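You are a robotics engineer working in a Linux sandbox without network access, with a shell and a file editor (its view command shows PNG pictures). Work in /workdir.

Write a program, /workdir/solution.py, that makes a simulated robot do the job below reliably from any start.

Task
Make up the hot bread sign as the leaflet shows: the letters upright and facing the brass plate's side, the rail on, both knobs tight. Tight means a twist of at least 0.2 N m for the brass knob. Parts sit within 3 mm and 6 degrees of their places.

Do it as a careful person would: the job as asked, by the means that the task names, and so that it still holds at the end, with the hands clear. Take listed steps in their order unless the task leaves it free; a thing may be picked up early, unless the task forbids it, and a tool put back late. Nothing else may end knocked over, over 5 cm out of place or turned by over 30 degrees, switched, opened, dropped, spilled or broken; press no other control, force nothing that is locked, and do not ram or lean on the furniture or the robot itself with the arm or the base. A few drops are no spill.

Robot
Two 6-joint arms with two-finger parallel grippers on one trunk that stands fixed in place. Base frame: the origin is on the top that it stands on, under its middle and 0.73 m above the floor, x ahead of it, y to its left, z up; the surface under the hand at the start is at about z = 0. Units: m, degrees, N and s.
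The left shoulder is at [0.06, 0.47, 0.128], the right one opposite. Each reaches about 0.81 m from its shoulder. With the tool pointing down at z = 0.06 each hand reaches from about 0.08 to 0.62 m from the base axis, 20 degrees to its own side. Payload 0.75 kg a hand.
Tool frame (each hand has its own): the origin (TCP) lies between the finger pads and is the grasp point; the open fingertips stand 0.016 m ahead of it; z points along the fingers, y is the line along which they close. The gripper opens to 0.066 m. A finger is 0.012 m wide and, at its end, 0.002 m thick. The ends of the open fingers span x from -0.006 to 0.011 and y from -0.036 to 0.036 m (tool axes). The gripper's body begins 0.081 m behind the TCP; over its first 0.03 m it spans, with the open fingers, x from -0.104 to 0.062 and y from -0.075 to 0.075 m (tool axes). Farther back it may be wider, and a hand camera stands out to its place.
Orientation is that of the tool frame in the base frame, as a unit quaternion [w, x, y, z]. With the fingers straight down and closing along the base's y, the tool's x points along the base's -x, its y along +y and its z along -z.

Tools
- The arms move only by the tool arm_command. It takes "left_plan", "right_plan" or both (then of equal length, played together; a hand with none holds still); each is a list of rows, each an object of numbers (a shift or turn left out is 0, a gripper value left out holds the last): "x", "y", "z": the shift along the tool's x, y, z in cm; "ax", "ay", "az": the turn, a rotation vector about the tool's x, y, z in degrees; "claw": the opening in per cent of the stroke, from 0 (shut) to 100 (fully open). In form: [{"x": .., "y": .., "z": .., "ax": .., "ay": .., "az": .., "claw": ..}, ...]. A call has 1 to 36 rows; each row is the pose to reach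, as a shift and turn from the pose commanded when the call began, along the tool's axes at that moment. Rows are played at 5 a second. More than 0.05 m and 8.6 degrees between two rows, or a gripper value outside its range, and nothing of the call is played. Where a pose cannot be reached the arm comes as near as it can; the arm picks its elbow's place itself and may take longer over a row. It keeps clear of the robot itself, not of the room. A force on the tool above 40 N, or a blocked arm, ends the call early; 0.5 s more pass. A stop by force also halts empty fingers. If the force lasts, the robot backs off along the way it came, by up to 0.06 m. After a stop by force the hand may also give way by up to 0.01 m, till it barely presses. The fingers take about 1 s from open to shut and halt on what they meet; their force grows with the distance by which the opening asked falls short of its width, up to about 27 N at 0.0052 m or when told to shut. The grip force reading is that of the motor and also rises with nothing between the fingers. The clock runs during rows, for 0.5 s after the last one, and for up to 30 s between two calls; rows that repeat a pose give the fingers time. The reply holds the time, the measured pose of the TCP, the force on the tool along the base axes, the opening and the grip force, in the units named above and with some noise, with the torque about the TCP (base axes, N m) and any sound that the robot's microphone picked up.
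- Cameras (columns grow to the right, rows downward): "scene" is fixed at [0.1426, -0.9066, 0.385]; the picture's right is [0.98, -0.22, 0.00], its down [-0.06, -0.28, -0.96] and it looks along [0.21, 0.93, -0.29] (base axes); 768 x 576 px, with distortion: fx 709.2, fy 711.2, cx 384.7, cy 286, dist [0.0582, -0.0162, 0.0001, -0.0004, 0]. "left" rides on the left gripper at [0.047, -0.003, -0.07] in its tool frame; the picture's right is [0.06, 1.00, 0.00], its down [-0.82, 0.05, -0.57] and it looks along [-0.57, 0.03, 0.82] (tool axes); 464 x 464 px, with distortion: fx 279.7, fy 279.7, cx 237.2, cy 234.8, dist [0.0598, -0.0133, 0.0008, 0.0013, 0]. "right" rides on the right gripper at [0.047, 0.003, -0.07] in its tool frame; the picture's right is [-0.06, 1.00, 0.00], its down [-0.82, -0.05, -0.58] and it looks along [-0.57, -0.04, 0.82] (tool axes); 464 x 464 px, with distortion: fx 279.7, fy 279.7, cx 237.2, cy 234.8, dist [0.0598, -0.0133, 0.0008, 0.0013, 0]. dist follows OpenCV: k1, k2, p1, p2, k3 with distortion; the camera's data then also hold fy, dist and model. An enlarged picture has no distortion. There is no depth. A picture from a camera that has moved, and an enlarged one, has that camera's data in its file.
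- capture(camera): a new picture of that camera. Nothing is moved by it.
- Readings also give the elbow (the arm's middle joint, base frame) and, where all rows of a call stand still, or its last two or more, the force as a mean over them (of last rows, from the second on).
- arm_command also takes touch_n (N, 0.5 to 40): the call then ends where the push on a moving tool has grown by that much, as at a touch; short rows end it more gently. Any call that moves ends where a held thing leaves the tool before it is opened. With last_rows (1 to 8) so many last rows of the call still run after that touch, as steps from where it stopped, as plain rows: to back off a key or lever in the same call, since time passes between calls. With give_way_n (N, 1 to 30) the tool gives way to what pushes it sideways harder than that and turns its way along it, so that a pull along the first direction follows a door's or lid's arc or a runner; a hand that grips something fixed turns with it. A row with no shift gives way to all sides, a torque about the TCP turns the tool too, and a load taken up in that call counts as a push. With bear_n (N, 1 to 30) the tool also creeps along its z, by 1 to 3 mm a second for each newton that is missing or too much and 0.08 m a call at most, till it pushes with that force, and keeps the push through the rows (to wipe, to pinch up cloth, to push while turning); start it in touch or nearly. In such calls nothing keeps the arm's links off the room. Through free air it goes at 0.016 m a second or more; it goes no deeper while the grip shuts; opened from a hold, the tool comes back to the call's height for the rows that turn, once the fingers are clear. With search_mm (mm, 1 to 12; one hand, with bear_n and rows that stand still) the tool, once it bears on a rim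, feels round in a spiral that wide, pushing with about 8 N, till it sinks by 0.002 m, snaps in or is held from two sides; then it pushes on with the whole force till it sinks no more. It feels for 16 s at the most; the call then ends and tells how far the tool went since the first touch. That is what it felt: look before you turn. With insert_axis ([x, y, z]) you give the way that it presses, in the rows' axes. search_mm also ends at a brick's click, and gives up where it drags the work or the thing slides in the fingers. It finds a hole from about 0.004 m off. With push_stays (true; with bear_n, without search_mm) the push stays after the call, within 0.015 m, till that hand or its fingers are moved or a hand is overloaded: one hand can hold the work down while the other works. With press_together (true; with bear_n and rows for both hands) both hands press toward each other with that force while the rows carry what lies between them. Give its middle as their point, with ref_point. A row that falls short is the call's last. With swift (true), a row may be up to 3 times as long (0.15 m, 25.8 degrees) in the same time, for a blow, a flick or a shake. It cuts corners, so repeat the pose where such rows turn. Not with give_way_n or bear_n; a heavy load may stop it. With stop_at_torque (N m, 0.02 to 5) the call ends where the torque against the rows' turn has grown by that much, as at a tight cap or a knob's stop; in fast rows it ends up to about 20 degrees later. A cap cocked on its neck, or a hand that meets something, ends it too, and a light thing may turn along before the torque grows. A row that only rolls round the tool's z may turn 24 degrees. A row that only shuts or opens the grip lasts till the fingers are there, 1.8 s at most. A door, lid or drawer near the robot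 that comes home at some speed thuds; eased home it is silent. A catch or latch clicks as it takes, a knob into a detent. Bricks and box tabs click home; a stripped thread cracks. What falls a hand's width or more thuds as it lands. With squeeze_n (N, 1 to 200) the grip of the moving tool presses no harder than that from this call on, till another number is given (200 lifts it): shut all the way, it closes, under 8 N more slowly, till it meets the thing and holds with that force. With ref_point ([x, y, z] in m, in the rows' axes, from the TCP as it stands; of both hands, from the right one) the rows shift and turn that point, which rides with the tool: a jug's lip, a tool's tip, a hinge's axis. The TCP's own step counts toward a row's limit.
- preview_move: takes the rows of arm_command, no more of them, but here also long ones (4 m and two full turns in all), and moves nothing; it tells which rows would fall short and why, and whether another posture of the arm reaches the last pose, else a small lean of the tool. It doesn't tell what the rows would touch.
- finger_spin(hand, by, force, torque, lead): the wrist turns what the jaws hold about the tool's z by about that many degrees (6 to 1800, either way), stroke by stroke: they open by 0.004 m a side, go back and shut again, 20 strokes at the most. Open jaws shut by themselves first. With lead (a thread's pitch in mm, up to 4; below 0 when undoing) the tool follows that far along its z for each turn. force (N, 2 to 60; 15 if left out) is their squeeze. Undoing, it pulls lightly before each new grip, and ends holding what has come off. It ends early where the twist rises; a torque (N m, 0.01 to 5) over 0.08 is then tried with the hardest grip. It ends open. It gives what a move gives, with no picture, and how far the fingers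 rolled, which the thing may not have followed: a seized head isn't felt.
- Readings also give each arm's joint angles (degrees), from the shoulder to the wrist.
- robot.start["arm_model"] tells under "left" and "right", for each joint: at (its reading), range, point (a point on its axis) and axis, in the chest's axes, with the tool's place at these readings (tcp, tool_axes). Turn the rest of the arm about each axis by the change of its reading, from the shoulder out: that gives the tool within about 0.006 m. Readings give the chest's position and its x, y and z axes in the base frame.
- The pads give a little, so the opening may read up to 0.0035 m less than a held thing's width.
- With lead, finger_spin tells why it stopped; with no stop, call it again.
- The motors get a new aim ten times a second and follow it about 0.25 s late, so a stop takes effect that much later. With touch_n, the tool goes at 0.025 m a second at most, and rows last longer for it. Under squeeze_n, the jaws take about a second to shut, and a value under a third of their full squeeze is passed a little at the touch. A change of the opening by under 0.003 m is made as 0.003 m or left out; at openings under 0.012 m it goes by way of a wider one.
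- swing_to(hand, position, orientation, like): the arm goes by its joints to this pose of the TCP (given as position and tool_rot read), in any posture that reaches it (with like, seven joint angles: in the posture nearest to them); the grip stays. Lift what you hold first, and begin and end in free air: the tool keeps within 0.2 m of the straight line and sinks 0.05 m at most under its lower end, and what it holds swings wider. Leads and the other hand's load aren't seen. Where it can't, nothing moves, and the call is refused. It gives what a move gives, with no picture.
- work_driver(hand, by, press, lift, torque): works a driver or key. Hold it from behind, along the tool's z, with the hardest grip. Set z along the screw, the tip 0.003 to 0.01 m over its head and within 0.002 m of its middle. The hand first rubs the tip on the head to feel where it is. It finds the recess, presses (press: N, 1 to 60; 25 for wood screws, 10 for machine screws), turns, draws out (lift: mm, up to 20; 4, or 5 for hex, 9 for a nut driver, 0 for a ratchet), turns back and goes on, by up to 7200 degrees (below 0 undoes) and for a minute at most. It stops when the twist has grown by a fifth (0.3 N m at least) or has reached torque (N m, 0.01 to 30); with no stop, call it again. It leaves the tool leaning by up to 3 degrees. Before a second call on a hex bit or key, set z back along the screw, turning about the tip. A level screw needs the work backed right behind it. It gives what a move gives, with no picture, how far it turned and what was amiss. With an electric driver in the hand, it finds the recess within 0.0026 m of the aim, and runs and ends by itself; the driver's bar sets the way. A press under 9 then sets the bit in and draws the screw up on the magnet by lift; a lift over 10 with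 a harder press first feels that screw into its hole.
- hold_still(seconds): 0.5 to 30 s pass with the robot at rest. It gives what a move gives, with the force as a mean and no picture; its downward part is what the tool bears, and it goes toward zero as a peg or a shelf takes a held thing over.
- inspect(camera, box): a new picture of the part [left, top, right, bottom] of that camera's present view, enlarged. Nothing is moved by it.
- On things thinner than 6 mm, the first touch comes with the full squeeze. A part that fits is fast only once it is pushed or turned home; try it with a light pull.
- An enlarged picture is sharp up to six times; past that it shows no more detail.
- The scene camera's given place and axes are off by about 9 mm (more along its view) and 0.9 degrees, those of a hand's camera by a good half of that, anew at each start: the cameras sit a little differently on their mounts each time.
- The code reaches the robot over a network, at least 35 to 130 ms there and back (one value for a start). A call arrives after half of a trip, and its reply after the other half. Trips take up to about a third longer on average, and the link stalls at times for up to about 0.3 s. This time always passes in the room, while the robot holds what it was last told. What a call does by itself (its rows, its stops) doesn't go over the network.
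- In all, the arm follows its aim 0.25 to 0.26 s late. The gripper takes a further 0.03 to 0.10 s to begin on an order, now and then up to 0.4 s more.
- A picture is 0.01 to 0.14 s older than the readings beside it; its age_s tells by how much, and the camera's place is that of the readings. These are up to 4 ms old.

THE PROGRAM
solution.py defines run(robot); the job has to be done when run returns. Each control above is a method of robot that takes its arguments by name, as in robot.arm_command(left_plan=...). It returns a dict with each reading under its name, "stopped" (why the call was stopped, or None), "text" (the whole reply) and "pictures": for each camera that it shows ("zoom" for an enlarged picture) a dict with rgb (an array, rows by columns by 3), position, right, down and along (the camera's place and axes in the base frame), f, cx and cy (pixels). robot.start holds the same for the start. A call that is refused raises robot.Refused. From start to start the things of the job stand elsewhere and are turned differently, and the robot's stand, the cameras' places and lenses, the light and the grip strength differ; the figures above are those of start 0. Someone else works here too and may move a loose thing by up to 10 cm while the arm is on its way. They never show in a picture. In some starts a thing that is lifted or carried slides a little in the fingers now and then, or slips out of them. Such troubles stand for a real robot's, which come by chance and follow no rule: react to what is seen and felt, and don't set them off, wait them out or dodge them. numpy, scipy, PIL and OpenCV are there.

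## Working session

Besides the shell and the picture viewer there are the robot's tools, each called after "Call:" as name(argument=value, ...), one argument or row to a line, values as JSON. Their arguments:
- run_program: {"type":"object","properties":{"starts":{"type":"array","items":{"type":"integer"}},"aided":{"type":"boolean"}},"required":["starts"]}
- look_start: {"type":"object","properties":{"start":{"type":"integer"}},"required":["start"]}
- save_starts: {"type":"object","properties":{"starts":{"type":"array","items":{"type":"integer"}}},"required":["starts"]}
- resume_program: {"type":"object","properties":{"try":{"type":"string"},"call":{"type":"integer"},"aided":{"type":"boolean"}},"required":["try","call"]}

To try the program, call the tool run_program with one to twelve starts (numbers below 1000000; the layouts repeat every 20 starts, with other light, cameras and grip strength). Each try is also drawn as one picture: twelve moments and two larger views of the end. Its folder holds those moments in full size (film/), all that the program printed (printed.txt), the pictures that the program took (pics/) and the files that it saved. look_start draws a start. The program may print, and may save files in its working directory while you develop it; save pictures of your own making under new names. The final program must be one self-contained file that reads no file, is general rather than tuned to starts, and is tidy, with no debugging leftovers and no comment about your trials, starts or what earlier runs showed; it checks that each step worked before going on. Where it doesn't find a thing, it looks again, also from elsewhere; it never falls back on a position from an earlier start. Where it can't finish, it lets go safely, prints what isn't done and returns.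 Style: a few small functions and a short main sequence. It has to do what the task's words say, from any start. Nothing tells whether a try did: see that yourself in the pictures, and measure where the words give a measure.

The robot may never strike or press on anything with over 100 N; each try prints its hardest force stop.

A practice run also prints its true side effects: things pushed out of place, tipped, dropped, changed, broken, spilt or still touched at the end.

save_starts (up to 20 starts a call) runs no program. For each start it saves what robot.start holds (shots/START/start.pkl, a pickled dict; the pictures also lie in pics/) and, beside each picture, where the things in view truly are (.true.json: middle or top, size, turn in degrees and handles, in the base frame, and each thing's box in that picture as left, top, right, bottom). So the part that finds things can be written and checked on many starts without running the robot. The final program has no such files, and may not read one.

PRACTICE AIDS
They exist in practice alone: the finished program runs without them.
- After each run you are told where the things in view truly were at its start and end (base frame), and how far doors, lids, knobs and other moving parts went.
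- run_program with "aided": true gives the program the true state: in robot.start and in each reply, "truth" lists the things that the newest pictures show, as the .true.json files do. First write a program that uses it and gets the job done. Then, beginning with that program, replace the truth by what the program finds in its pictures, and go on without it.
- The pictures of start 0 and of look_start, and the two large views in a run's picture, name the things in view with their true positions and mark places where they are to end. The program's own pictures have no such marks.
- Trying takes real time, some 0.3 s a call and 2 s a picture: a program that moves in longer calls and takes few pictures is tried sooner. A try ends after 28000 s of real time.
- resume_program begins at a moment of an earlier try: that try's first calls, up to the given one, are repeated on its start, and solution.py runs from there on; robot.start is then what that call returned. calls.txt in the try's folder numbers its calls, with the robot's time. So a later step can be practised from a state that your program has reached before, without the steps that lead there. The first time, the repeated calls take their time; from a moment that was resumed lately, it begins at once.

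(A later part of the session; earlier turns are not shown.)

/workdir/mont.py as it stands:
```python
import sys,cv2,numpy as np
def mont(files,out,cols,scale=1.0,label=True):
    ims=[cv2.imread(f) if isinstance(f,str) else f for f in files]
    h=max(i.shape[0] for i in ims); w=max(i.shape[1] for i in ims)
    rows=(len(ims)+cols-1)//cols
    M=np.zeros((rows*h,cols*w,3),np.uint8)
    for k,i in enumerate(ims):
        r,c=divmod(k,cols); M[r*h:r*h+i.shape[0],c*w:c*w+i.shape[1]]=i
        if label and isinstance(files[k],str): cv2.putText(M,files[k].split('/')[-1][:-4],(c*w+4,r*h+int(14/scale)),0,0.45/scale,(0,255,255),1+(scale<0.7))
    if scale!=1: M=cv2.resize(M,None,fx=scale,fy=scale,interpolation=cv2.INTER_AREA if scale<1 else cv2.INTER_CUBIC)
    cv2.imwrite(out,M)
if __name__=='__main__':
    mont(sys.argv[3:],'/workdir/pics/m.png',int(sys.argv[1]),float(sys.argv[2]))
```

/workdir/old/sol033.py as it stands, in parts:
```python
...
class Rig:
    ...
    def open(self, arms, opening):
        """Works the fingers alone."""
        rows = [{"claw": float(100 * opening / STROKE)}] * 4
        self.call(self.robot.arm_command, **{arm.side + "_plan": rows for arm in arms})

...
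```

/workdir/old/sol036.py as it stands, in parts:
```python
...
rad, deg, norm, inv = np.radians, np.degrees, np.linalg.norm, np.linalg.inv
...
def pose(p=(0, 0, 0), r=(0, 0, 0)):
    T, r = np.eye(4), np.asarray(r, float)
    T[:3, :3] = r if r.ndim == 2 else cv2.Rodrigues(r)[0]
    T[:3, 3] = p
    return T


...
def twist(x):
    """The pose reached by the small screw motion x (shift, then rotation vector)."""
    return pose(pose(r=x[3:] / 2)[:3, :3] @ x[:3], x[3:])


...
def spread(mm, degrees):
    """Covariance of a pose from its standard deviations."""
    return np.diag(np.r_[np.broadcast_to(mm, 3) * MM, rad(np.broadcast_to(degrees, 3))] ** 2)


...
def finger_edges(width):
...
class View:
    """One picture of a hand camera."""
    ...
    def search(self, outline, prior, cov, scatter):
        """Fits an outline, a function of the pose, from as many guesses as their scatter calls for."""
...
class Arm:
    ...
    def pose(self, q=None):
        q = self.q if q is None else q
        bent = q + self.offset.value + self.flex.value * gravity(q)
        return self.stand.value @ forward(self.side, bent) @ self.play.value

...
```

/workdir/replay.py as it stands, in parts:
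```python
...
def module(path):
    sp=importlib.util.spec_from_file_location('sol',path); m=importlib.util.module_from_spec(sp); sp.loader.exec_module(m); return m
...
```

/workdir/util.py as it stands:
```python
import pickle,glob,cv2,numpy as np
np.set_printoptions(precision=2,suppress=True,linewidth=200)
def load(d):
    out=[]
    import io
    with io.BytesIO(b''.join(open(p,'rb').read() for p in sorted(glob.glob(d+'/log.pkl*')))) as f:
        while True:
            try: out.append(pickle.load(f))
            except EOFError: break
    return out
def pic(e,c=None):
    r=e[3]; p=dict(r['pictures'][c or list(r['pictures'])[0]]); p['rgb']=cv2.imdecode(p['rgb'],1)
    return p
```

View /workdir/pics/m.png

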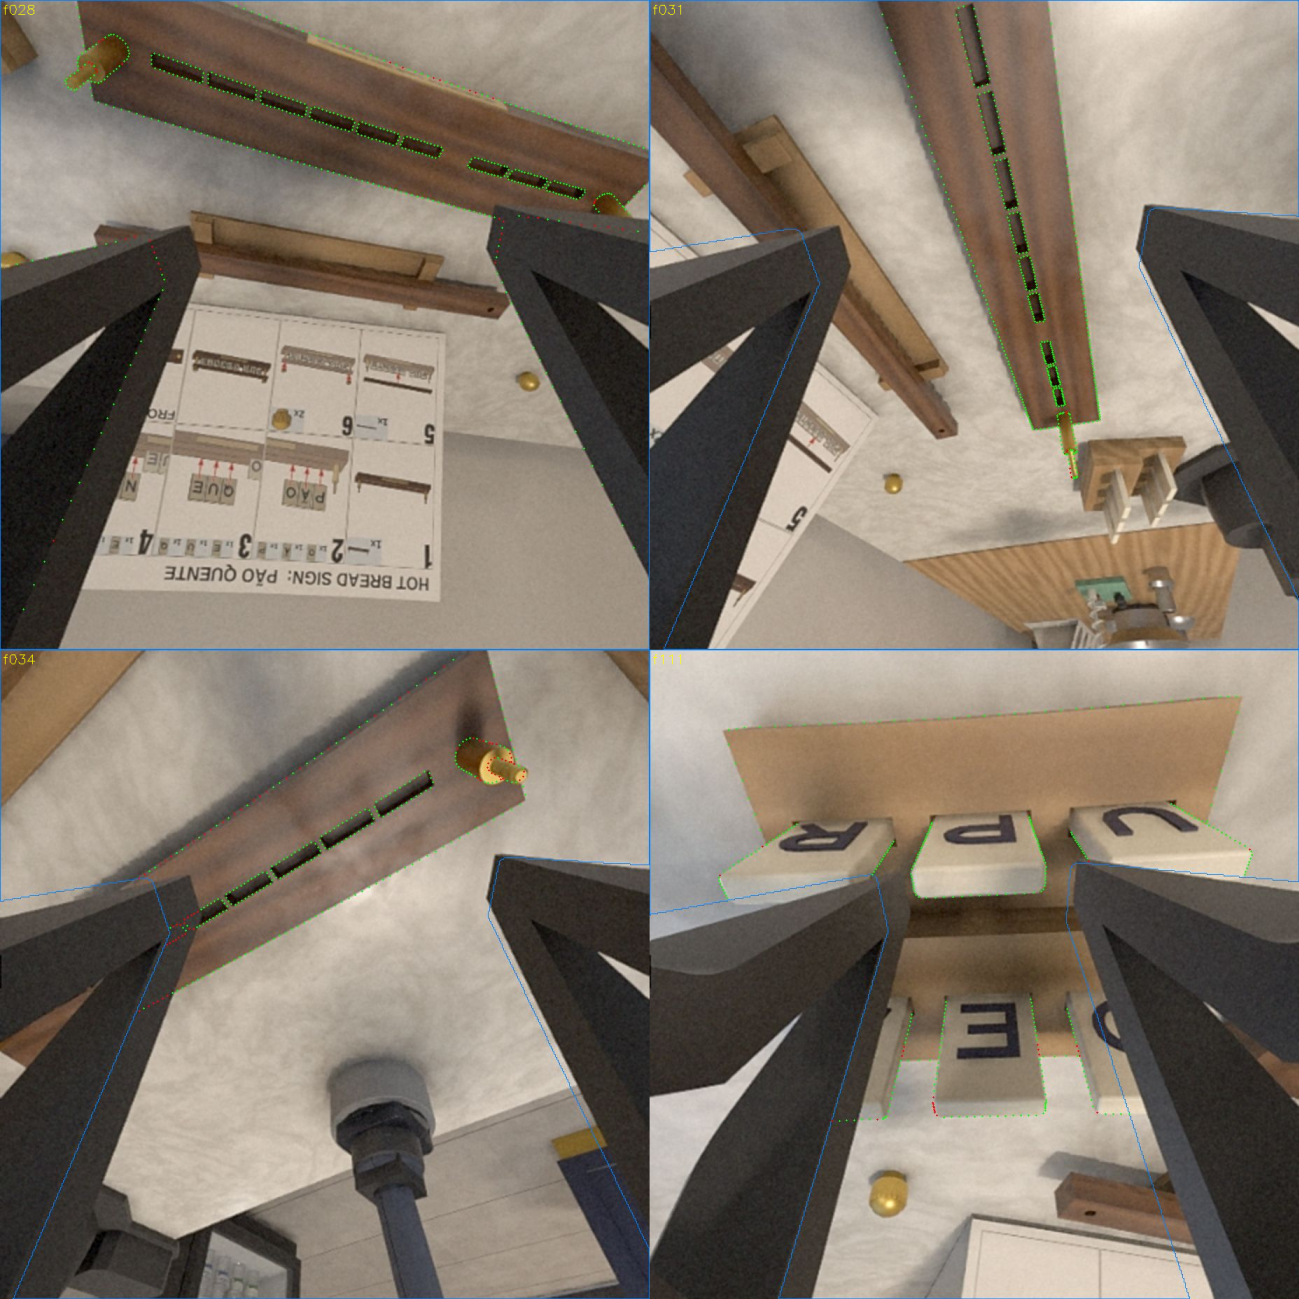

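```bash
cd /workdir && ls shots | tr '\n' ' '; cat > t_fing.py <<'E'
import pickle,glob,sys
from util import *
out={}
for d in sorted(glob.glob('runs/03[036]_start*')):
    L=load(d); w={}; k={'left':0,'right':0}
    for e in L:
        if not e[3]: continue
        for s in k:
            if s+'_width' in e[3]: w[s]=(e[3][s+'_width'],e[3][s+'_position'],e[3][s+'_tool_rot'])
        if e[1]=='capture' and k[e[2]['camera']]<6:
            s=e[2]['camera']; k[s]+=1
            out[d[5:],s,e[0]]=(e[3]['pictures'][s],w[s])
pickle.dump(out,open('/tmp/fing.pkl','wb')); print(len(out))
E
python t_fing.py
cat > t_fing2.py <<'E'
import pickle,sys
from replay import *
from scipy.spatial.transform import Rotation
m=module(sys.argv[1])
D=pickle.load(open('/tmp/fing.pkl','rb')); last=None
for (d,s,n),(p,(w,pos,q)) in D.items():
    p=dict(p); p['rgb']=cv2.imdecode(p['rgb'],1); v=m.View(p)
    lens=m.inv(m.pose(pos,Rotation.from_quat([*q[1:],q[0]]).as_matrix()))@v.reading
    cov=m.spread((3.5,3.5,7),0.4)
    f=v.search(lambda T:m.finger_edges(w),m.inv(lens),cov,cov)
    if (d,s)!=last: print('\n',d,s[0],end=' '); last=d,s
    print(f"{f.share:.2f}",(f.x[:3]*1000).round(1),end=' ')
E
export OMP_NUM_THREADS=1 OPENBLAS_NUM_THREADS=1; time python t_fing2.py old/sol036.py | sed 's/  */ /g; s/\[ /[/g; s/ \]/]/g' | cut -c1-150
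```

```text
0 1 10 11 12 13 14 15 16 17 18 19 2 3 4 5 6 7 8 9 288

 033_start123 l 1.00 [0.1 1.4 5.5] 0.89 [-0.1 1.3 5.2] 0.95 [0.2 1.3 5.3] 0.88 [-0.1 1.1 5.4] 0.95 [0.3 1.4 5.2] 0.98 [0.2 1.3 5.4] 
 033_start123 r 0.92 [1.8 -1.7 1.2] 0.99 [1.9 -1.7 1.5] 0.95 [1.7 -1.9 1.3] 0.93 [1.7 -1.8 1.3] 0.96 [1.9 -1.9 1.3] 0.91 [1.9 -2.1 1.2] 
 033_start152 l 0.98 [-2.1 5.1 -3.6] 
 033_start152 r 0.99 [3.3 -0.5 -6.6] 0.88 [3.3 -0.4 -6.2] 
 033_start152 l 0.98 [-2.4 4.9 -3.4] 0.95 [-2. 4.7 -3.3] 0.95 [-2.4 4.9 -3.5] 
 033_start152 r 0.99 [3.6 -0.4 -6.4] 0.93 [3.5 -0.4 -6.6] 0.92 [3.5 -0.5 -6.4] 
 033_start152 l 0.97 [-2.4 5.2 -3.7] 
 033_start152 r 0.99 [3.6 -0.5 -6.5] 
 033_start152 l 0.69 [-3. 4.3 -3.1] 
 033_start164 l 0.98 [3. -5.3 -8.6] 
 033_start164 r 0.99 [-3.7 -4.4 -1.9] 0.85 [-3.6 -4.5 -1.8] 
 033_start164 l 0.74 [-1.4 -2.1 -18.8] 0.99 [2.3 -6.2 -8.1] 0.72 [-0.2 -1.3 -19.3] 0.94 [2.9 -5.3 -8.6] 
 033_start164 r 0.92 [-3.6 -4.3 -1.5] 0.96 [-3.5 -4.9 -2.1] 0.94 [-3.6 -4.2 -1.7] 
 033_start164 l 0.98 [3. -5.1 -8.7] 
 033_start164 r 0.99 [-3.5 -4.4 -1.8] 
 033_start168 l 0.99 [3.6 1.5 0.6] 0.92 [3.3 0.9 0.6] 0.95 [3.5 1. 0.5] 0.93 [3.4 1. 0.4] 0.93 [3.5 0.8 0.6] 0.97 [3.2 0.9 0.5] 
 033_start168 r 0.86 [1.2 -0.7 -9.5] 1.00 [1.1 -0.7 -9.3] 0.89 [0.9 -0.6 -8.9] 0.96 [1.2 -1.2 -9.2] 0.99 [0.8 -0.7 -9.4] 0.88 [1.2 -0.8 -9.3] 
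 033_start169 l 0.99 [-0.2 -2.7 -1.1] 
 033_start169 r 0.94 [6.4 0. 5.4] 0.92 [6.2 0.2 5.7] 0.91 [6.1 0.4 5.2] 
 033_start169 l 0.96 [-0.2 -2.3 -1.] 0.93 [-0.6 -2.4 -0.8] 0.94 [-0.1 -2.7 -1.] 
 033_start169 r 0.98 [5.9 0.5 5.7] 0.98 [6.2 0.4 5.5] 0.93 [6.1 0.2 5.2] 
 033_start169 l 0.99 [-0.3 -2.6 -0.9] 0.99 [-0.4 -2.4 -0.8] 
 033_start170 l 0.97 [4. 3.9 -8.4] 0.91 [4.2 3.5 -8.3] 0.90 [4. 3.6 -8.7] 0.97 [4.1 3.6 -8.5] 0.99 [3.6 3.6 -8.5] 0.97 [4.1 4. -8.5] 
 033_start170 r 0.93 [0.9 -2. 9.9] 0.98 [0.6 -2.2 9.6] 0.79 [1.6 -2. 9.9] 0.98 [1.2 -1.8 9.6] 0.97 [1.3 -2.1 9.6] 0.78 [1.4 -2.1 9.8] 
 033_start171 l 0.99 [-5.7 0.1 -2.8] 0.98 [-5.5 0.3 -2.8] 0.96 [-5.4 0.2 -2.4] 0.93 [-6. 0.3 -2.6] 0.85 [-5.6 0.3 -2.6] 0.96 [-5.7 -0.1 -2.5] 
 033_start171 r 0.87 [-4.1 -7.2 -2.9] 0.95 [-4.3 -7. -3.1] 0.93 [-4.1 -6.9 -3.1] 0.85 [-4.2 -7.1 -3.1] 0.89 [-4.3 -7.1 -2.9] 0.74 [-4.2 -7.3 -2.8] 
 033_start173 l 0.98 [-1.6 -0.6 8.8] 
 033_start173 r 0.99 [-0.6 -3.2 2.2] 0.91 [-0.2 -3.1 2.4] 0.94 [-0.2 -2.8 2.4] 
 033_start173 l 0.99 [-1.5 -0.9 8.5] 0.97 [-1.7 -1.1 8.6] 0.98 [-1.7 -1. 8.5] 
 033_start173 r 0.91 [-0.5 -2.7 2.2] 0.95 [-0.3 -2.6 2.2] 0.96 [-0.4 -2.9 2.3] 
 033_start173 l 0.90 [-1.7 -0.8 8.5] 0.98 [-1.5 -1.1 8.5] 
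 033_start176 l 0.99 [-4.4 -1.2 -0.1] 0.83 [-4.3 -1.2 -0.2] 
 033_start176 r 0.94 [-0.5 -2.9 8.2] 
 033_start176 l 0.85 [-3.8 -1.5 -0.2] 0.92 [-4.4 -1.2 -0.2] 0.98 [-4. -1.2 -0.5] 0.94 [-3.9 -1.3 -0.6] 
 033_start176 r 0.96 [-0.1 -3.3 8.1] 0.94 [-0.3 -2.9 7.9] 1.00 [-0.7 -2.8 8.4] 0.96 [-0.7 -2.9 8.2] 0.90 [-0.7 -3.2 7.9] 
 033_start177 l 0.97 [5.5 1.5 5.4] 0.91 [5.4 1.7 5.6] 0.82 [5.2 1.7 5.6] 0.86 [5.2 1.7 5.3] 0.97 [5.2 2.1 5.3] 0.98 [5.2 1.8 5.3] 
 033_start177 r 0.99 [0.2 -6.9 5.8] 0.93 [0.1 -6.8 6.1] 0.93 [0.3 -6.8 6.] 0.99 [-0.3 -6.6 5.9] 0.80 [-0. -6.8 5.9] 0.98 [-0.1 -6.7 6.2] 
 033_start178 l 0.96 [-2. 3.8 -1.] 
 033_start178 r 0.96 [-2.3 -1.4 -5.2] 0.90 [-2.7 -1.5 -5.] 
 033_start178 l 0.98 [-1.9 3.5 -1.3] 0.98 [-2. 3.7 -1.] 1.00 [-2.6 3.3 -1.1] 
 033_start178 r 0.95 [-1.9 -1.2 -5.2] 0.93 [-2.3 -1.7 -4.9] 0.89 [-2.2 -1.6 -5.1] 
 033_start178 l 0.97 [-2.1 3.7 -1.2] 0.85 [-2.3 3.7 -0.8] 
 033_start178 r 0.88 [-2.5 -1.6 -4.9] 
 033_start179 l 0.98 [-3.1 -0.8 3.7] 
 033_start179 r 0.95 [2. 0.7 -5.4] 0.93 [2.3 0.3 -5.5] 
 033_start179 l 0.92 [-3.2 -0.8 3.7] 0.97 [-3.1 -0.9 3.8] 0.95 [-3.1 -0.5 3.7] 0.98 [-3.7 -0.8 3.7] 
 033_start179 r 1.00 [2. 0.5 -5.3] 0.95 [2.1 0.3 -5.4] 0.95 [2.3 0.2 -5.4] 
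 033_start179 l 0.99 [-3. -0.6 3.7] 
 033_start179 r 1.00 [2.2 0.6 -5.4] 
 036_start180 l 0.99 [-0.7 0.6 13.6] 
 036_start180 r 0.94 [-3.6 1.4 4.1] 0.94 [-3.6 1.4 4.1] 
 036_start180 l 0.99 [-0.6 0.4 13.6] 0.97 [-0.7 0.6 13.5] 0.97 [-0.4 0.5 13.4] 
 036_start180 r 0.99 [-3.7 1.5 4.1] 0.99 [-3.6 1.3 4.1] 0.97 [-3.6 1.7 4.] 
 036_start180 l 0.99 [-0.6 0.6 14.] 
 036_start180 r 1.00 [-3.8 1.3 3.9] 
 036_start180 l 0.99 [-0.6 0.6 13.5] 
 036_start182 l 0.98 [-0.1 -0.3 7.6] 0.97 [0.1 -0.3 7.8] 
 036_start182 r 0.97 [-3.2 -0.1 -6.7] 
 036_start182 l 0.92 [-0.2 -0.2 8.] 0.98 [-0. -0.3 7.9] 0.94 [0.2 -0.3 7.9] 0.95 [0.3 -0.4 7.6] 
 036_start182 r 0.94 [-3.2 -0. -7.1] 0.94 [-3.1 0.2 -6.9] 0.92 [-3.2 0. -7.] 0.98 [-3.1 0.2 -6.9] 0.99 [-3.1 0.2 -6.9] 
 036_start183 l 0.98 [-5.9 3.6 -3.1] 0.90 [-5.9 3.7 -2.8] 0.96 [-6.2 3.7 -3.] 0.83 [-6.1 3.8 -3.] 0.90 [-6. 3.6 -3.4] 0.95 [-5.9 3.3 -3.3] 
 036_start183 r 0.90 [3.1 -2. 4.2] 0.98 [3.2 -2.1 4.] 0.89 [3.2 -2.2 4.4] 0.96 [3.3 -2.1 4.3] 0.96 [3.3 -2. 4.4] 0.93 [3.2 -2.1 3.5] 
 036_start184 l 0.99 [2.7 -2.2 -4.5] 
 036_start184 r 1.00 [-0.9 -1.4 3.6] 0.92 [-0.6 -0.9 3.7] 
 036_start184 l 0.93 [2.7 -2.3 -4.3] 0.98 [2.5 -2.2 -4.5] 0.92 [2.7 -2.5 -4.4] 0.93 [2.6 -2.4 -4.1] 
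 036_start184 r 0.96 [-0.7 -1.4 3.8] 0.98 [-0.7 -1.4 3.7] 0.98 [-0.8 -1.2 3.7] 
 036_start184 l 0.99 [2.8 -2.8 -4.3] 
 036_start184 r 1.00 [-0.9 -1.4 3.7] 
 036_start187 l 0.99 [1.9 0.3 -1.2] 0.87 [2. 0.3 -1.3] 0.87 [2.1 0.3 -1.2] 0.85 [1.9 0.3 -1.3] 0.89 [2. 0.5 -1.2] 0.98 [1.8 0.1 -1.5] 
 036_start187 r 0.88 [6.1 -3.5 -6.] 0.92 [6.2 -3.6 -5.3] 0.98 [6.2 -3.7 -5.7] 0.97 [6.1 -3.6 -5.5] 0.96 [6.5 -3.9 -5.5] 0.97 [6.2 -3.8 -5.8] 
 036_start188 l 0.99 [-6.1 2.4 6.] 0.94 [-5.8 2.6 5.9] 0.96 [-6.3 2.7 5.8] 0.92 [-6.2 2.7 6.] 0.86 [-6.2 2.8 5.5] 0.98 [-6. 2.8 6.1] 
 036_start188 r 0.88 [-0.7 -4.7 -6.4] 0.99 [-0.8 -5. -6.5] 0.93 [-1.1 -5. -6.6] 0.98 [-0.8 -5. -6.2] 0.99 [-1.1 -5. -6.6] 0.89 [-0.9 -5. -6.1] 
 036_start190 l 0.94 [1.3 -1. 3.6] 0.87 [1.4 -1.4 3.4] 0.95 [1.6 -1.4 3.3] 0.97 [1.4 -1. 3.8] 0.98 [1.5 -1.2 3.8] 0.97 [1.6 -1. 3.8] 
 036_start190 r 0.93 [1.5 -4.7 8.2] 0.99 [1.8 -4.4 8.2] 0.77 [1.8 -4.3 8.3] 0.97 [1.6 -4.2 8.5] 0.99 [2. -4.4 7.9] 0.76 [1.9 -4.7 8.6] 
 036_start192 l 0.98 [-7. -2.2 -4.1] 
 036_start192 r 0.98 [1.3 -5.4 -0.4] 0.91 [1.5 -5.7 -0.3] 
 036_start192 l 0.92 [-7. -2.2 -3.9] 0.92 [-7.1 -2.3 -4.3] 0.95 [-7.3 -2. -4.1] 
 036_start192 r 0.84 [1.1 -5.7 -0.7] 0.94 [1.2 -5.4 -0.5] 0.86 [1.4 -5.6 -0.6] 
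 036_start192 l 0.94 [-7.3 -2.5 -3.9] 
 036_start192 r 0.99 [1.4 -5.4 -0.8] 
 036_start192 l 0.68 [-7.1 -2.2 -3.9] 
 036_start194 l 0.98 [2.9 -1.5 0.6] 
 036_start194 r 0.90 [2.1 -2.2 2.3] 0.85 [2.7 -2.7 2.4] 
 036_start194 l 0.98 [3.2 -1.8 0.8] 0.96 [3.1 -1.8 0.6] 0.98 [3.2 -1.5 0.5] 
 036_start194 r 0.87 [2.6 -2.4 2.] 0.91 [2.7 -2.4 1.9] 0.91 [2.6 -2.8 2.1] 
 036_start194 l 0.96 [2.9 -1.8 0.4] 
 036_start194 r 0.99 [2.6 -2.7 2.3] 
 036_start194 l 0.99 [3.1 -1.7 0.7] 
 036_start195 l 0.99 [-0.7 -0.1 -5.7] 0.93 [-0.7 -0.1 -6.] 0.89 [-0.6 0. -5.9] 0.99 [-0.8 -0.2 -6.1] 0.89 [-0.9 -0.1 -5.9] 0.97 [-0.8 -0.1 -5.9] 
 036_start195 r 0.73 [-1.1 -3. -18.8] 0.89 [1.5 -8.5 -6.5] 0.65 [2.2 -5.9 -9.] 0.97 [1.6 -8.6 -6.8] 0.95 [1.1 -8.4 -6.3] 0.95 [1.4 -8.2 -6.4] 
 036_start196 l 0.99 [1. -3.4 5.3] 0.84 [1.5 -4.2 5.4] 
 036_start196 r 0.95 [-6.1 -0.1 1.2] 
 036_start196 l 0.88 [1.4 -3.8 5.2] 0.92 [1.2 -3.8 5.3] 0.97 [1.2 -3.7 5.4] 0.94 [1.4 -4. 5.] 
 036_start196 r 0.93 [-6.3 -0.1 1.1] 0.92 [-6.2 -0.2 1.] 0.95 [-6.2 -0.2 1.1] 0.95 [-6.1 -0.4 1.] 0.88 [-6.3 -0.4 1.1] 
 036_start197 l 0.99 [-0.9 -0.4 6.3] 0.84 [-1.1 -0.6 6.1] 0.83 [-1.1 -0.8 6.2] 0.90 [-1.1 -1. 6.] 0.98 [-1. -0.7 6.1] 0.95 [-1.3 -0.3 6.] 
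 036_start197 r 0.99 [-2.5 0.4 6.5] 0.93 [-2.7 0.3 6.4] 0.96 [-3. 0.2 6.4] 0.99 [-2.7 0.4 6.5] 0.84 [-4.7 2.5 -3.9] 0.99 [-2.7 0.3 6.4] 
real	1m48.250s
user	1m48.036s
sys	0m0.064s
```

```bash
cd /workdir && cat > t_fing3.py <<'E'
import pickle,sys
from replay import *
from scipy.spatial.transform import Rotation
m=module('old/sol036.py')
scale=float(sys.argv[1]); wide=float(sys.argv[2])
D=pickle.load(open('/tmp/fing.pkl','rb')); rng=np.random.default_rng(1)
groups={}
for (d,s,n),v in D.items(): groups.setdefault((d,s),[]).append(v)
cov=m.spread((3.5,3.5,7),0.4); res=[]
def edges(w):
    E=m.finger_edges(w); E[:,m.TONE]*=scale; return E
for key,items in list(groups.items())[::2]:
    vs=[]
    for p,(w,pos,q) in items[:4]:
        p=dict(p); p['rgb']=cv2.imdecode(p['rgb'],1); v=m.View(p)
        lens=m.inv(m.pose(pos,Rotation.from_quat([*q[1:],q[0]]).as_matrix()))@v.reading; vs.append((v,w,lens))
    f=max((v.search(lambda T:m.finger_edges(w),m.inv(lens),cov,cov) for v,w,lens in vs[:2]),key=lambda f:f.share)
    true=m.twist(f.x)@m.inv(lens)
    for v,w,_ in vs:
        u=rng.normal(size=3); u*=3/np.linalg.norm(u); x=np.r_[u*(3.5,3.5,7)/1000,0,0,0]
        g=v.search(lambda T:edges(w),m.inv(m.twist(x))@true,cov,cov*wide**2)
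        res.append((g.share,np.linalg.norm((g.x-x)[:3])*1000))
r=np.array(res); ok=r[:,1]<1.8
print(scale,wide,'right',ok.sum(),np.percentile(r[ok,0],[5,25,50,75]),'wrong',np.sort(r[~ok,0]))
E
export OMP_NUM_THREADS=1 OPENBLAS_NUM_THREADS=1; (python t_fing3.py 1 1; python t_fing3.py 1 1.5) & (python t_fing3.py 0.2 1; python t_fing3.py 0.2 1.5); wait
```

```text
0.2 1.0 right 96 [0.63 0.73 0.8  0.87] wrong []
1.0 1.0 right 86 [0.83 0.91 0.95 0.97] wrong [0.47 0.62 0.64 0.67 0.73 0.77 0.79 0.8  0.83 0.86]
1.0 1.5 right 91 [0.83 0.91 0.94 0.97] wrong [0.63 0.68 0.78 0.79 0.8 ]
0.2 1.5 right 96 [0.63 0.73 0.8  0.87] wrong []
```

```bash
cd /workdir && for s in 183 197; do echo == $s; grep -n "TROUBLE" runs/036_start$s/dev.txt; done; n=$(grep -n "TROUBLE" runs/036_start197/dev.txt | head -1 | cut -d: -f1); awk -v n=$n 'NR<=n+25 && NR>=n-70' runs/036_start197/dev.txt | grep -v "sees base\|settle" | cut -c1-200
```

```text
== 183
305:546 TROUBLE the tile does not go in
404:699 TROUBLE the tile does not go in
== 197
328:765 TROUBLE the tile does not go in
629 SIDE tile 90 True ['1.00/64']
630 ROUTE tile T from [271.5 400.5 26. ] [0. 0. -104.6] stops 0 to [217.6 -85.7 15.8] [-0. 0. -82.9] {'left': '[2.8 0. 51.6] [180. 22. 180.]'} 0.0
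635 l sees letter rack 0.82/347 0.82/347 d[-0.6 0.2 -0.4] [0. 0. 0.1] -> [230.9 363.6 -0.1] [0. 0. -104.5]
637 l sees letter rack 0.83/292 0.83/292 d[0.3 -0. -0.8] [-0. -0.1 -0. ] -> [230.9 363.5 -0.1] [0. 0. -104.5]
643 l sees tile 0.89/80 d[0.5 0.3 0.7] [-0.6 -0.9 -0. ] -> [21.4 0.2 46.4] [179.4 -21.1 -180. ]
649 l sees tile 0.86/77 d[-0.2 -0. 0.1] [-0. 0.5 -0.1] -> [21.6 0.2 46.1] [179.4 -21.6 -179.9]
652 l sees tile 0.76/40 0.84/41 d[-0.6 0. 0.1] [0.1 0.7 -0.1] -> [22.2 0.3 45.9] [179.4 -22.3 -179.8]
655 PUSH [(array([1.25, 0.74, 5.64]), [-3.4, 10.7, 5.0])]
659 l sees tile 0.92/58 d[-0.2 0.1 0.1] [0.2 0.2 -0.1] -> [22.3 0.3 45.7] [179.5 -22.5 -179.6]
664 PUSH [(array([0.73, -0.31, 4.55]), [1.7, -5.4, 15.2])]
668 l sees tile 0.83/51 0.85/50 d[-0.1 0. 0. ] [0.1 0. -0. ] -> [22.4 0.4 45.6] [179.6 -22.5 -179.6]
674 PUSH [(array([2.96, 1.53, 4.56]), [1.8, -5.6, 12.2])]
678 l sees tile 0.77/48 0.89/49 d[0.1 -0.3 0.2] [-1. -0.3 0.5] -> [22.3 0. 45.5] [178.8 -22.3 179.9]
684 PUSH [(array([2.9 , -0.59, 6.41]), [2.5, -7.5, 12.5])]
688 l sees tile 0.84/54 0.89/54 d[6.1 0.1 -2.5] [-0.2 -1.7 -1.4] -> [17.6 0.1 50.2] [178.1 -20.6 -178.7]
694 PUSH [(array([1.85, -0.09, 3.12]), [-0.7, -0.2, 7.6])]
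698 l sees tile 0.91/50 d[0.2 -0. -0.1] [-0. -0.2 -0.1] -> [17.5 0.1 50.3] [178. -20.3 -178.6]
704 PUSH [(array([2.04, -0.5 , 3.14]), [3.1, -9.2, 13.1])]
708 l sees tile 0.84/52 0.76/52 d[0.2 0.2 -0.1] [0.1 -0.1 0. ] -> [17.4 0.3 50.4] [178.2 -20.2 -178.7]
714 PUSH [(array([2.46, 0.7 , 2.94]), [3.9, -15.2, 14.4])]
718 l sees tile 0.93/48 d[0.5 -0.4 0.2] [-0.5 -0.7 0.1] -> [16.8 -0.1 50.5] [177.7 -19.6 -178.8]
724 PUSH [(array([0.17, -0.23, 2.55]), [0.8, -3.5, 10.8])]
728 l sees tile 0.95/50 d[0.1 0.2 0.1] [0.1 -0.2 0.1] -> [16.7 0.1 50.4] [177.9 -19.4 -178.9]
734 PUSH [(array([1.62, -0.21, 3.38]), [2.4, -10.5, 13.2])]
738 l sees tile 0.75/51 0.82/53 d[0.7 0. -0. ] [-0. -0.6 0. ] -> [16. 0.1 50.7] [177.9 -18.8 -179. ]
744 PUSH [(array([0.58, 0.12, 2.68]), [2.3, -7.9, 12.9])]
748 l sees tile 0.79/52 0.83/49 d[-0.1 -0. 0.1] [-0. 0.2 0. ] -> [16.1 0.1 50.5] [177.8 -18.9 -179. ]
754 PUSH [(array([1.71, -1.17, 4.16]), [1.5, -6.1, 10.2])]
758 l sees tile 0.85/51 d[0.4 0.1 0.1] [0.1 -0.3 0.1] -> [15.7 0.2 50.6] [177.9 -18.6 -179. ]
764 PUSH [(array([-0.11, -0.89, 2.68]), [-0.9, 1.0, 9.5])]
765 TROUBLE the tile does not go in
771 SIDE base 90 True ['0.86/415']
775 l MISSES base 0.00/0 -> [203.2 33. -0.1] [-0. 0. -83.]
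775 l sees tile 0.67/74 0.82/73 d[4. -0. -0.2] [1. -5.2 -0.7] -> [12. 0.1 52. ] [178.8 -13.4 -178.5]
777 l MISSES base 0.00/0 -> [203.2 33. -0.1] [-0. 0. -83.]
777 l sees tile 0.81/74 0.82/76 d[-0.2 0. 0.2] [0.2 -0.1 0.2] -> [12.2 0.1 51.7] [179. -13.3 -178.7]
783 PUSH [(array([-0.97, -1.91, -0.23]), [1.5, -3.1, 6.1])]
783 let go at [18.5 -101.4 -2.2] [-0.4 0.1 -67.2] [(0.008, [1.5, -3.1, 6.1])]
785 l sees tile 0.94/98 d[-6. -2. -0.9] [-0.3 2. 1.3] -> [108.1 3.5 -0.1] [-0.3 1.9 -148.7]
787 l sees tile 0.90/99 d[-0.3 0. -0. ] [0.1 -0.7 0.3] -> [108.1 3.5 -0.1] [-0.2 1.1 -148.4]
787 ROUTE tile T from [108.1 3.5 -0.1] [-0.2 1.1 -148.4] stops 0 to [217.3 -85.6 15.9] [-0. 0. -83.] {'right': '[1.3 -0. 50.5] [180. 0. -0.]'} 0.0
793 r sees tile 0.65/98 0.95/98 d[-1.4 0.2 0.1] [0.2 -0.3 -3.1] -> [109.3 4.2 -0. ] [-0.1 0.9 -151.4]
795 r sees tile 0.77/98 0.92/98 d[0.8 -0.1 0.4] [-0. -0.1 2.3] -> [108.6 3.9 0. ] [-0.1 0.7 -149.1]
802 r sees tile 0.93/65 d[-0.3 0.7 0.4] [0.4 -1. 0.3] -> [-1.6 -0.7 49.6] [-179.6 1. -0.3]
808 r sees tile 0.92/63 d[-0. -0.3 -0.1] [-0.8 -0. -0.1] -> [-1.6 -0.4 49.7] [179.6 1. -0.2]
810 r sees tile 1.00/64 d[0.1 -0.2 -0.2] [-0.4 -0.2 0. ] -> [-1.5 -0.2 49.9] [179.2 1.2 -0.2]
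```

```bash
cd /workdir && export OMP_NUM_THREADS=1 OPENBLAS_NUM_THREADS=1; python t_fing3.py 0.3 1 & python t_fing3.py 0.4 1; wait; cat tr.py; awk '$1>=643 && $1<=690' runs/036_start197/dev.txt | cut -c1-180; python tr.py runs/036_start197 "letter t tile" 648 696 | cut -c1-150;  D=runs/036_start197; python mont.py 3 0.55 $D/f643.jpg $D/f649.jpg $D/f652.jpg $D/f659.jpg $D/f668.jpg $D/f688.jpg
```

```text
0.4 1.0 right 96 [0.79 0.86 0.91 0.94] wrong []
0.3 1.0 right 96 [0.75 0.83 0.87 0.92] wrong []
import sys
from util import *
d,name,a,b=sys.argv[1],sys.argv[2],int(sys.argv[3]),int(sys.argv[4])
for n,c,kw,r in load(d):
    if a<=n<=b and r:
        t=[(list((np.array(t['centre'])*1000).round(1).tolist()),t['yaw'],t['tilt']) for t in r.get('truth',[]) if name in t['name']]
        s=' '.join(f"{k[0]}{(np.array(r[k+'_position'])*1000).round(1).tolist()} F{r[k+'_force']} w{r[k+'_width']*1000:.1f}" for k in('left','right') if k+'_plan' in kw and k+'_position' in r)
        print(n,c[:3],kw.get('camera',''),s,t or '')
643 l sees tile 0.89/80 d[0.5 0.3 0.7] [-0.6 -0.9 -0. ] -> [21.4 0.2 46.4] [179.4 -21.1 -180. ]
648 l sees base 0.94/104 d[-0. 0.1 -0.6] [-0.1 0.1 -0.1] -> [203. 32.4 -0.1] [-0. 0. -83.]
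649 l sees base 0.91/104 d[0.3 -0.2 0.3] [-0. 0. -0.] -> [203. 32. -0.1] [-0. 0. -83.]
649 l sees tile 0.86/77 d[-0.2 -0. 0.1] [-0. 0.5 -0.1] -> [21.6 0.2 46.1] [179.4 -21.6 -179.9]
651 settle 2 [array([-0.14, 0.18, 0.37])]
652 l sees base 0.88/108 d[-0.4 -0.3 0.7] [0.1 -0. -0.1] -> [202.7 32.2 -0.1] [-0. 0. -83.1]
652 l sees tile 0.76/40 0.84/41 d[-0.6 0. 0.1] [0.1 0.7 -0.1] -> [22.2 0.3 45.9] [179.4 -22.3 -179.8]
654 settle 2 [array([0.17, -0. , 0.71])]
655 PUSH [(array([1.25, 0.74, 5.64]), [-3.4, 10.7, 5.0])]
658 settle 2 [array([1.66, -0.46, 0.15])]
659 l sees base 0.87/126 d[-0.2 0.8 0.1] [-0.1 0. 0. ] -> [203.3 32.4 -0.1] [-0. 0. -83.]
659 l sees tile 0.92/58 d[-0.2 0.1 0.1] [0.2 0.2 -0.1] -> [22.3 0.3 45.7] [179.5 -22.5 -179.6]
663 settle 4 [array([-0.01, 0.41, -0.03])]
664 PUSH [(array([0.73, -0.31, 4.55]), [1.7, -5.4, 15.2])]
667 settle 2 [array([-1.54, -0.4 , -2.27])]
668 l sees base 0.82/128 0.79/149 d[0.4 -0.2 1.9] [-0. 0. -0.] -> [203.2 32.1 -0.1] [-0. 0. -83.]
668 l sees tile 0.83/51 0.85/50 d[-0.1 0. 0. ] [0.1 0. -0. ] -> [22.4 0.4 45.6] [179.6 -22.5 -179.6]
673 settle 5 [array([2.05, 0.19, 2.24])]
674 PUSH [(array([2.96, 1.53, 4.56]), [1.8, -5.6, 12.2])]
677 settle 2 [array([1.55, 1.07, 1.23])]
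678 l sees base 0.84/113 0.85/113 d[-1.1 0. -1.1] [-0.1 0. -0. ] -> [203.2 32.7 -0.1] [-0. 0. -83.]
678 l sees tile 0.77/48 0.89/49 d[0.1 -0.3 0.2] [-1. -0.3 0.5] -> [22.3 0. 45.5] [178.8 -22.3 179.9]
683 settle 5 [array([1.22, 0.06, 0.71])]
684 PUSH [(array([2.9 , -0.59, 6.41]), [2.5, -7.5, 12.5])]
687 settle 2 [array([-0.65, -0.06, 0.2 ])]
688 l sees base 0.83/127 0.80/131 d[-0.1 0.3 -0.1] [-0.1 -0. -0. ] -> [203.4 32.8 -0.1] [-0. 0. -83.1]
688 l sees tile 0.84/54 0.89/54 d[6.1 0.1 -2.5] [-0.2 -1.7 -1.4] -> [17.6 0.1 50.2] [178.1 -20.6 -178.7]
648 cap left  [([216.0, -87.0, 110.0], -83.0, 1)]
649 cap left  [([216.0, -87.0, 109.0], -83.0, 1)]
650 arm  l[217.9, -88.8, 88.7] F[-0.5, -2.7, 5.8] w8.0 [([218.0, -86.0, 61.0], -83.0, 1)]
651 arm  l[216.7, -89.3, 89.7] F[1.7, -2.4, -3.6] w8.0 [([217.0, -87.0, 62.0], -83.0, 1)]
652 cap left  [([216.0, -87.0, 62.0], -83.0, 1)]
653 arm  l[216.0, -88.4, 84.6] F[6.9, -23.0, -2.2] w8.0 [([216.0, -86.0, 57.0], -83.0, 0)]
654 arm  l[216.2, -89.1, 86.7] F[0.5, 1.7, -8.3] w8.0 [([216.0, -87.0, 59.0], -83.0, 0)]
655 arm  l[216.9, -89.9, 84.0] F[-3.4, 10.7, 5.0] w8.0 [([217.0, -88.0, 56.0], -83.0, 1)]
656 arm  l[217.4, -90.0, 90.1] F[-0.4, -1.3, -9.4] w8.0 [([217.0, -88.0, 62.0], -83.0, 1)]
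657 arm  l[215.3, -90.7, 92.6] F[-5.8, 18.8, -1.2] w8.0 [([215.0, -89.0, 65.0], -83.0, 0)]
658 arm  l[215.8, -90.6, 90.1] F[4.8, -20.5, -0.8] w8.0 [([215.0, -89.0, 62.0], -83.0, 0)]
659 cap left  [([216.0, -89.0, 62.0], -83.0, 0)]
660 arm  l[217.7, -90.3, 89.3] F[5.2, -18.2, -0.1] w8.0 [([218.0, -88.0, 62.0], -83.0, 0)]
661 arm  l[217.4, -89.5, 86.0] F[4.4, -13.8, 1.3] w8.0 [([217.0, -87.0, 58.0], -83.0, 0)]
662 arm  l[217.3, -89.2, 85.8] F[0.0, 0.6, -4.5] w8.0 [([217.0, -87.0, 58.0], -83.0, 0)]
663 arm  l[217.5, -88.8, 85.9] F[-3.8, 9.0, -2.7] w8.0 [([217.0, -87.0, 58.0], -83.0, 0)]
664 arm  l[217.2, -89.5, 83.0] F[1.7, -5.4, 15.2] w8.0 [([217.0, -87.0, 56.0], -83.0, 0)]
665 arm  l[217.2, -88.5, 91.0] F[0.8, -2.0, -8.4] w8.0 [([217.0, -86.0, 63.0], -83.0, 0)]
666 arm  l[216.5, -85.3, 86.5] F[7.8, -19.6, -2.0] w8.0 [([216.0, -83.0, 59.0], -83.0, 1)]
667 arm  l[216.5, -86.1, 87.7] F[-2.9, 10.6, -4.7] w8.0 [([216.0, -84.0, 60.0], -83.0, 1)]
668 cap left  [([216.0, -84.0, 62.0], -83.0, 1)]
669 arm  l[216.2, -89.1, 89.7] F[-4.7, 17.4, 0.2] w8.0 [([216.0, -87.0, 62.0], -83.0, 0)]
670 arm  l[217.2, -88.8, 88.8] F[1.3, -4.9, 4.3] w8.0 [([217.0, -87.0, 61.0], -83.0, 0)]
671 arm  l[216.3, -87.0, 85.8] F[1.2, -6.1, -2.2] w8.0 [([216.0, -84.0, 58.0], -83.0, 1)]
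672 arm  l[217.7, -88.9, 88.6] F[0.2, 0.0, -6.0] w8.0 [([217.0, -87.0, 61.0], -83.0, 0)]
673 arm  l[217.2, -89.8, 89.8] F[-0.1, 0.6, 1.6] w8.0 [([217.0, -88.0, 62.0], -83.0, 0)]
674 arm  l[218.9, -90.3, 84.5] F[1.8, -5.6, 12.2] w8.0 [([219.0, -88.0, 57.0], -83.0, 0)]
675 arm  l[219.5, -91.7, 92.2] F[-0.7, -1.5, -8.8] w8.0 [([219.0, -90.0, 65.0], -83.0, 0)]
676 arm  l[216.8, -92.7, 93.3] F[-5.3, 19.5, -2.6] w8.0 [([217.0, -90.0, 66.0], -83.0, 1)]
677 arm  l[218.4, -92.1, 92.7] F[4.9, -16.6, -1.5] w8.0 [([218.0, -90.0, 65.0], -83.0, 1)]
678 cap left  [([218.0, -90.0, 65.0], -83.0, 1)]
679 arm  l[216.4, -91.1, 86.3] F[6.8, -22.0, -1.3] w8.0 [([217.0, -89.0, 59.0], -84.0, 2)]
680 arm  l[217.1, -89.1, 84.4] F[6.1, -22.3, -2.1] w8.0 [([217.0, -87.0, 57.0], -83.0, 2)]
681 arm  l[217.4, -91.5, 88.0] F[1.6, -0.8, -7.7] w8.0 [([217.0, -89.0, 60.0], -84.0, 2)]
682 arm  l[216.5, -88.1, 83.9] F[3.5, -10.2, 3.6] w8.0 [([217.0, -86.0, 57.0], -84.0, 2)]
683 arm  l[216.8, -91.0, 86.6] F[-2.7, 10.1, -3.4] w8.0 [([217.0, -89.0, 59.0], -84.0, 2)]
684 arm  l[216.4, -92.5, 84.7] F[2.5, -7.5, 12.5] w8.0 [([217.0, -90.0, 57.0], -84.0, 1)]
685 arm  l[216.5, -92.1, 91.8] F[2.5, -6.7, -7.0] w8.0 [([217.0, -90.0, 64.0], -84.0, 1)]
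686 arm  l[214.2, -88.9, 90.3] F[-4.1, 12.4, -2.0] w8.0 [([215.0, -86.0, 63.0], -84.0, 1)]
687 arm  l[215.1, -88.1, 90.1] F[-5.3, 15.8, -1.9] w8.0 [([215.0, -85.0, 63.0], -84.0, 1)]
688 cap left  [([216.0, -85.0, 63.0], -84.0, 1)]
689 arm  l[214.7, -85.6, 91.3] F[-4.3, 15.5, -1.0] w8.0 [([215.0, -83.0, 64.0], -82.0, 3)]
690 arm  l[214.5, -85.6, 91.3] F[0.2, 1.8, 2.8] w8.0 [([215.0, -83.0, 64.0], -82.0, 3)]
691 arm  l[214.4, -85.4, 90.3] F[2.8, -12.8, 5.5] w8.0 [([215.0, -83.0, 63.0], -83.0, 2)]
692 arm  l[214.4, -85.7, 90.3] F[-5.2, 17.0, -2.1] w8.0 [([215.0, -83.0, 63.0], -83.0, 3)]
693 arm  l[214.7, -85.4, 89.4] F[6.6, -22.2, -2.0] w8.0 [([215.0, -83.0, 62.0], -82.0, 2)]
694 arm  l[214.4, -85.8, 83.7] F[-0.7, -0.2, 7.6] w8.0 [([215.0, -83.0, 57.0], -82.0, 2)]
695 arm  l[214.9, -86.1, 91.5] F[0.7, -1.3, -8.8] w8.0 [([215.0, -83.0, 64.0], -82.0, 2)]
696 arm  l[215.6, -85.1, 93.6] F[-0.2, -4.1, -7.4] w8.0 [([216.0, -82.0, 66.0], -82.0, 2)]
```

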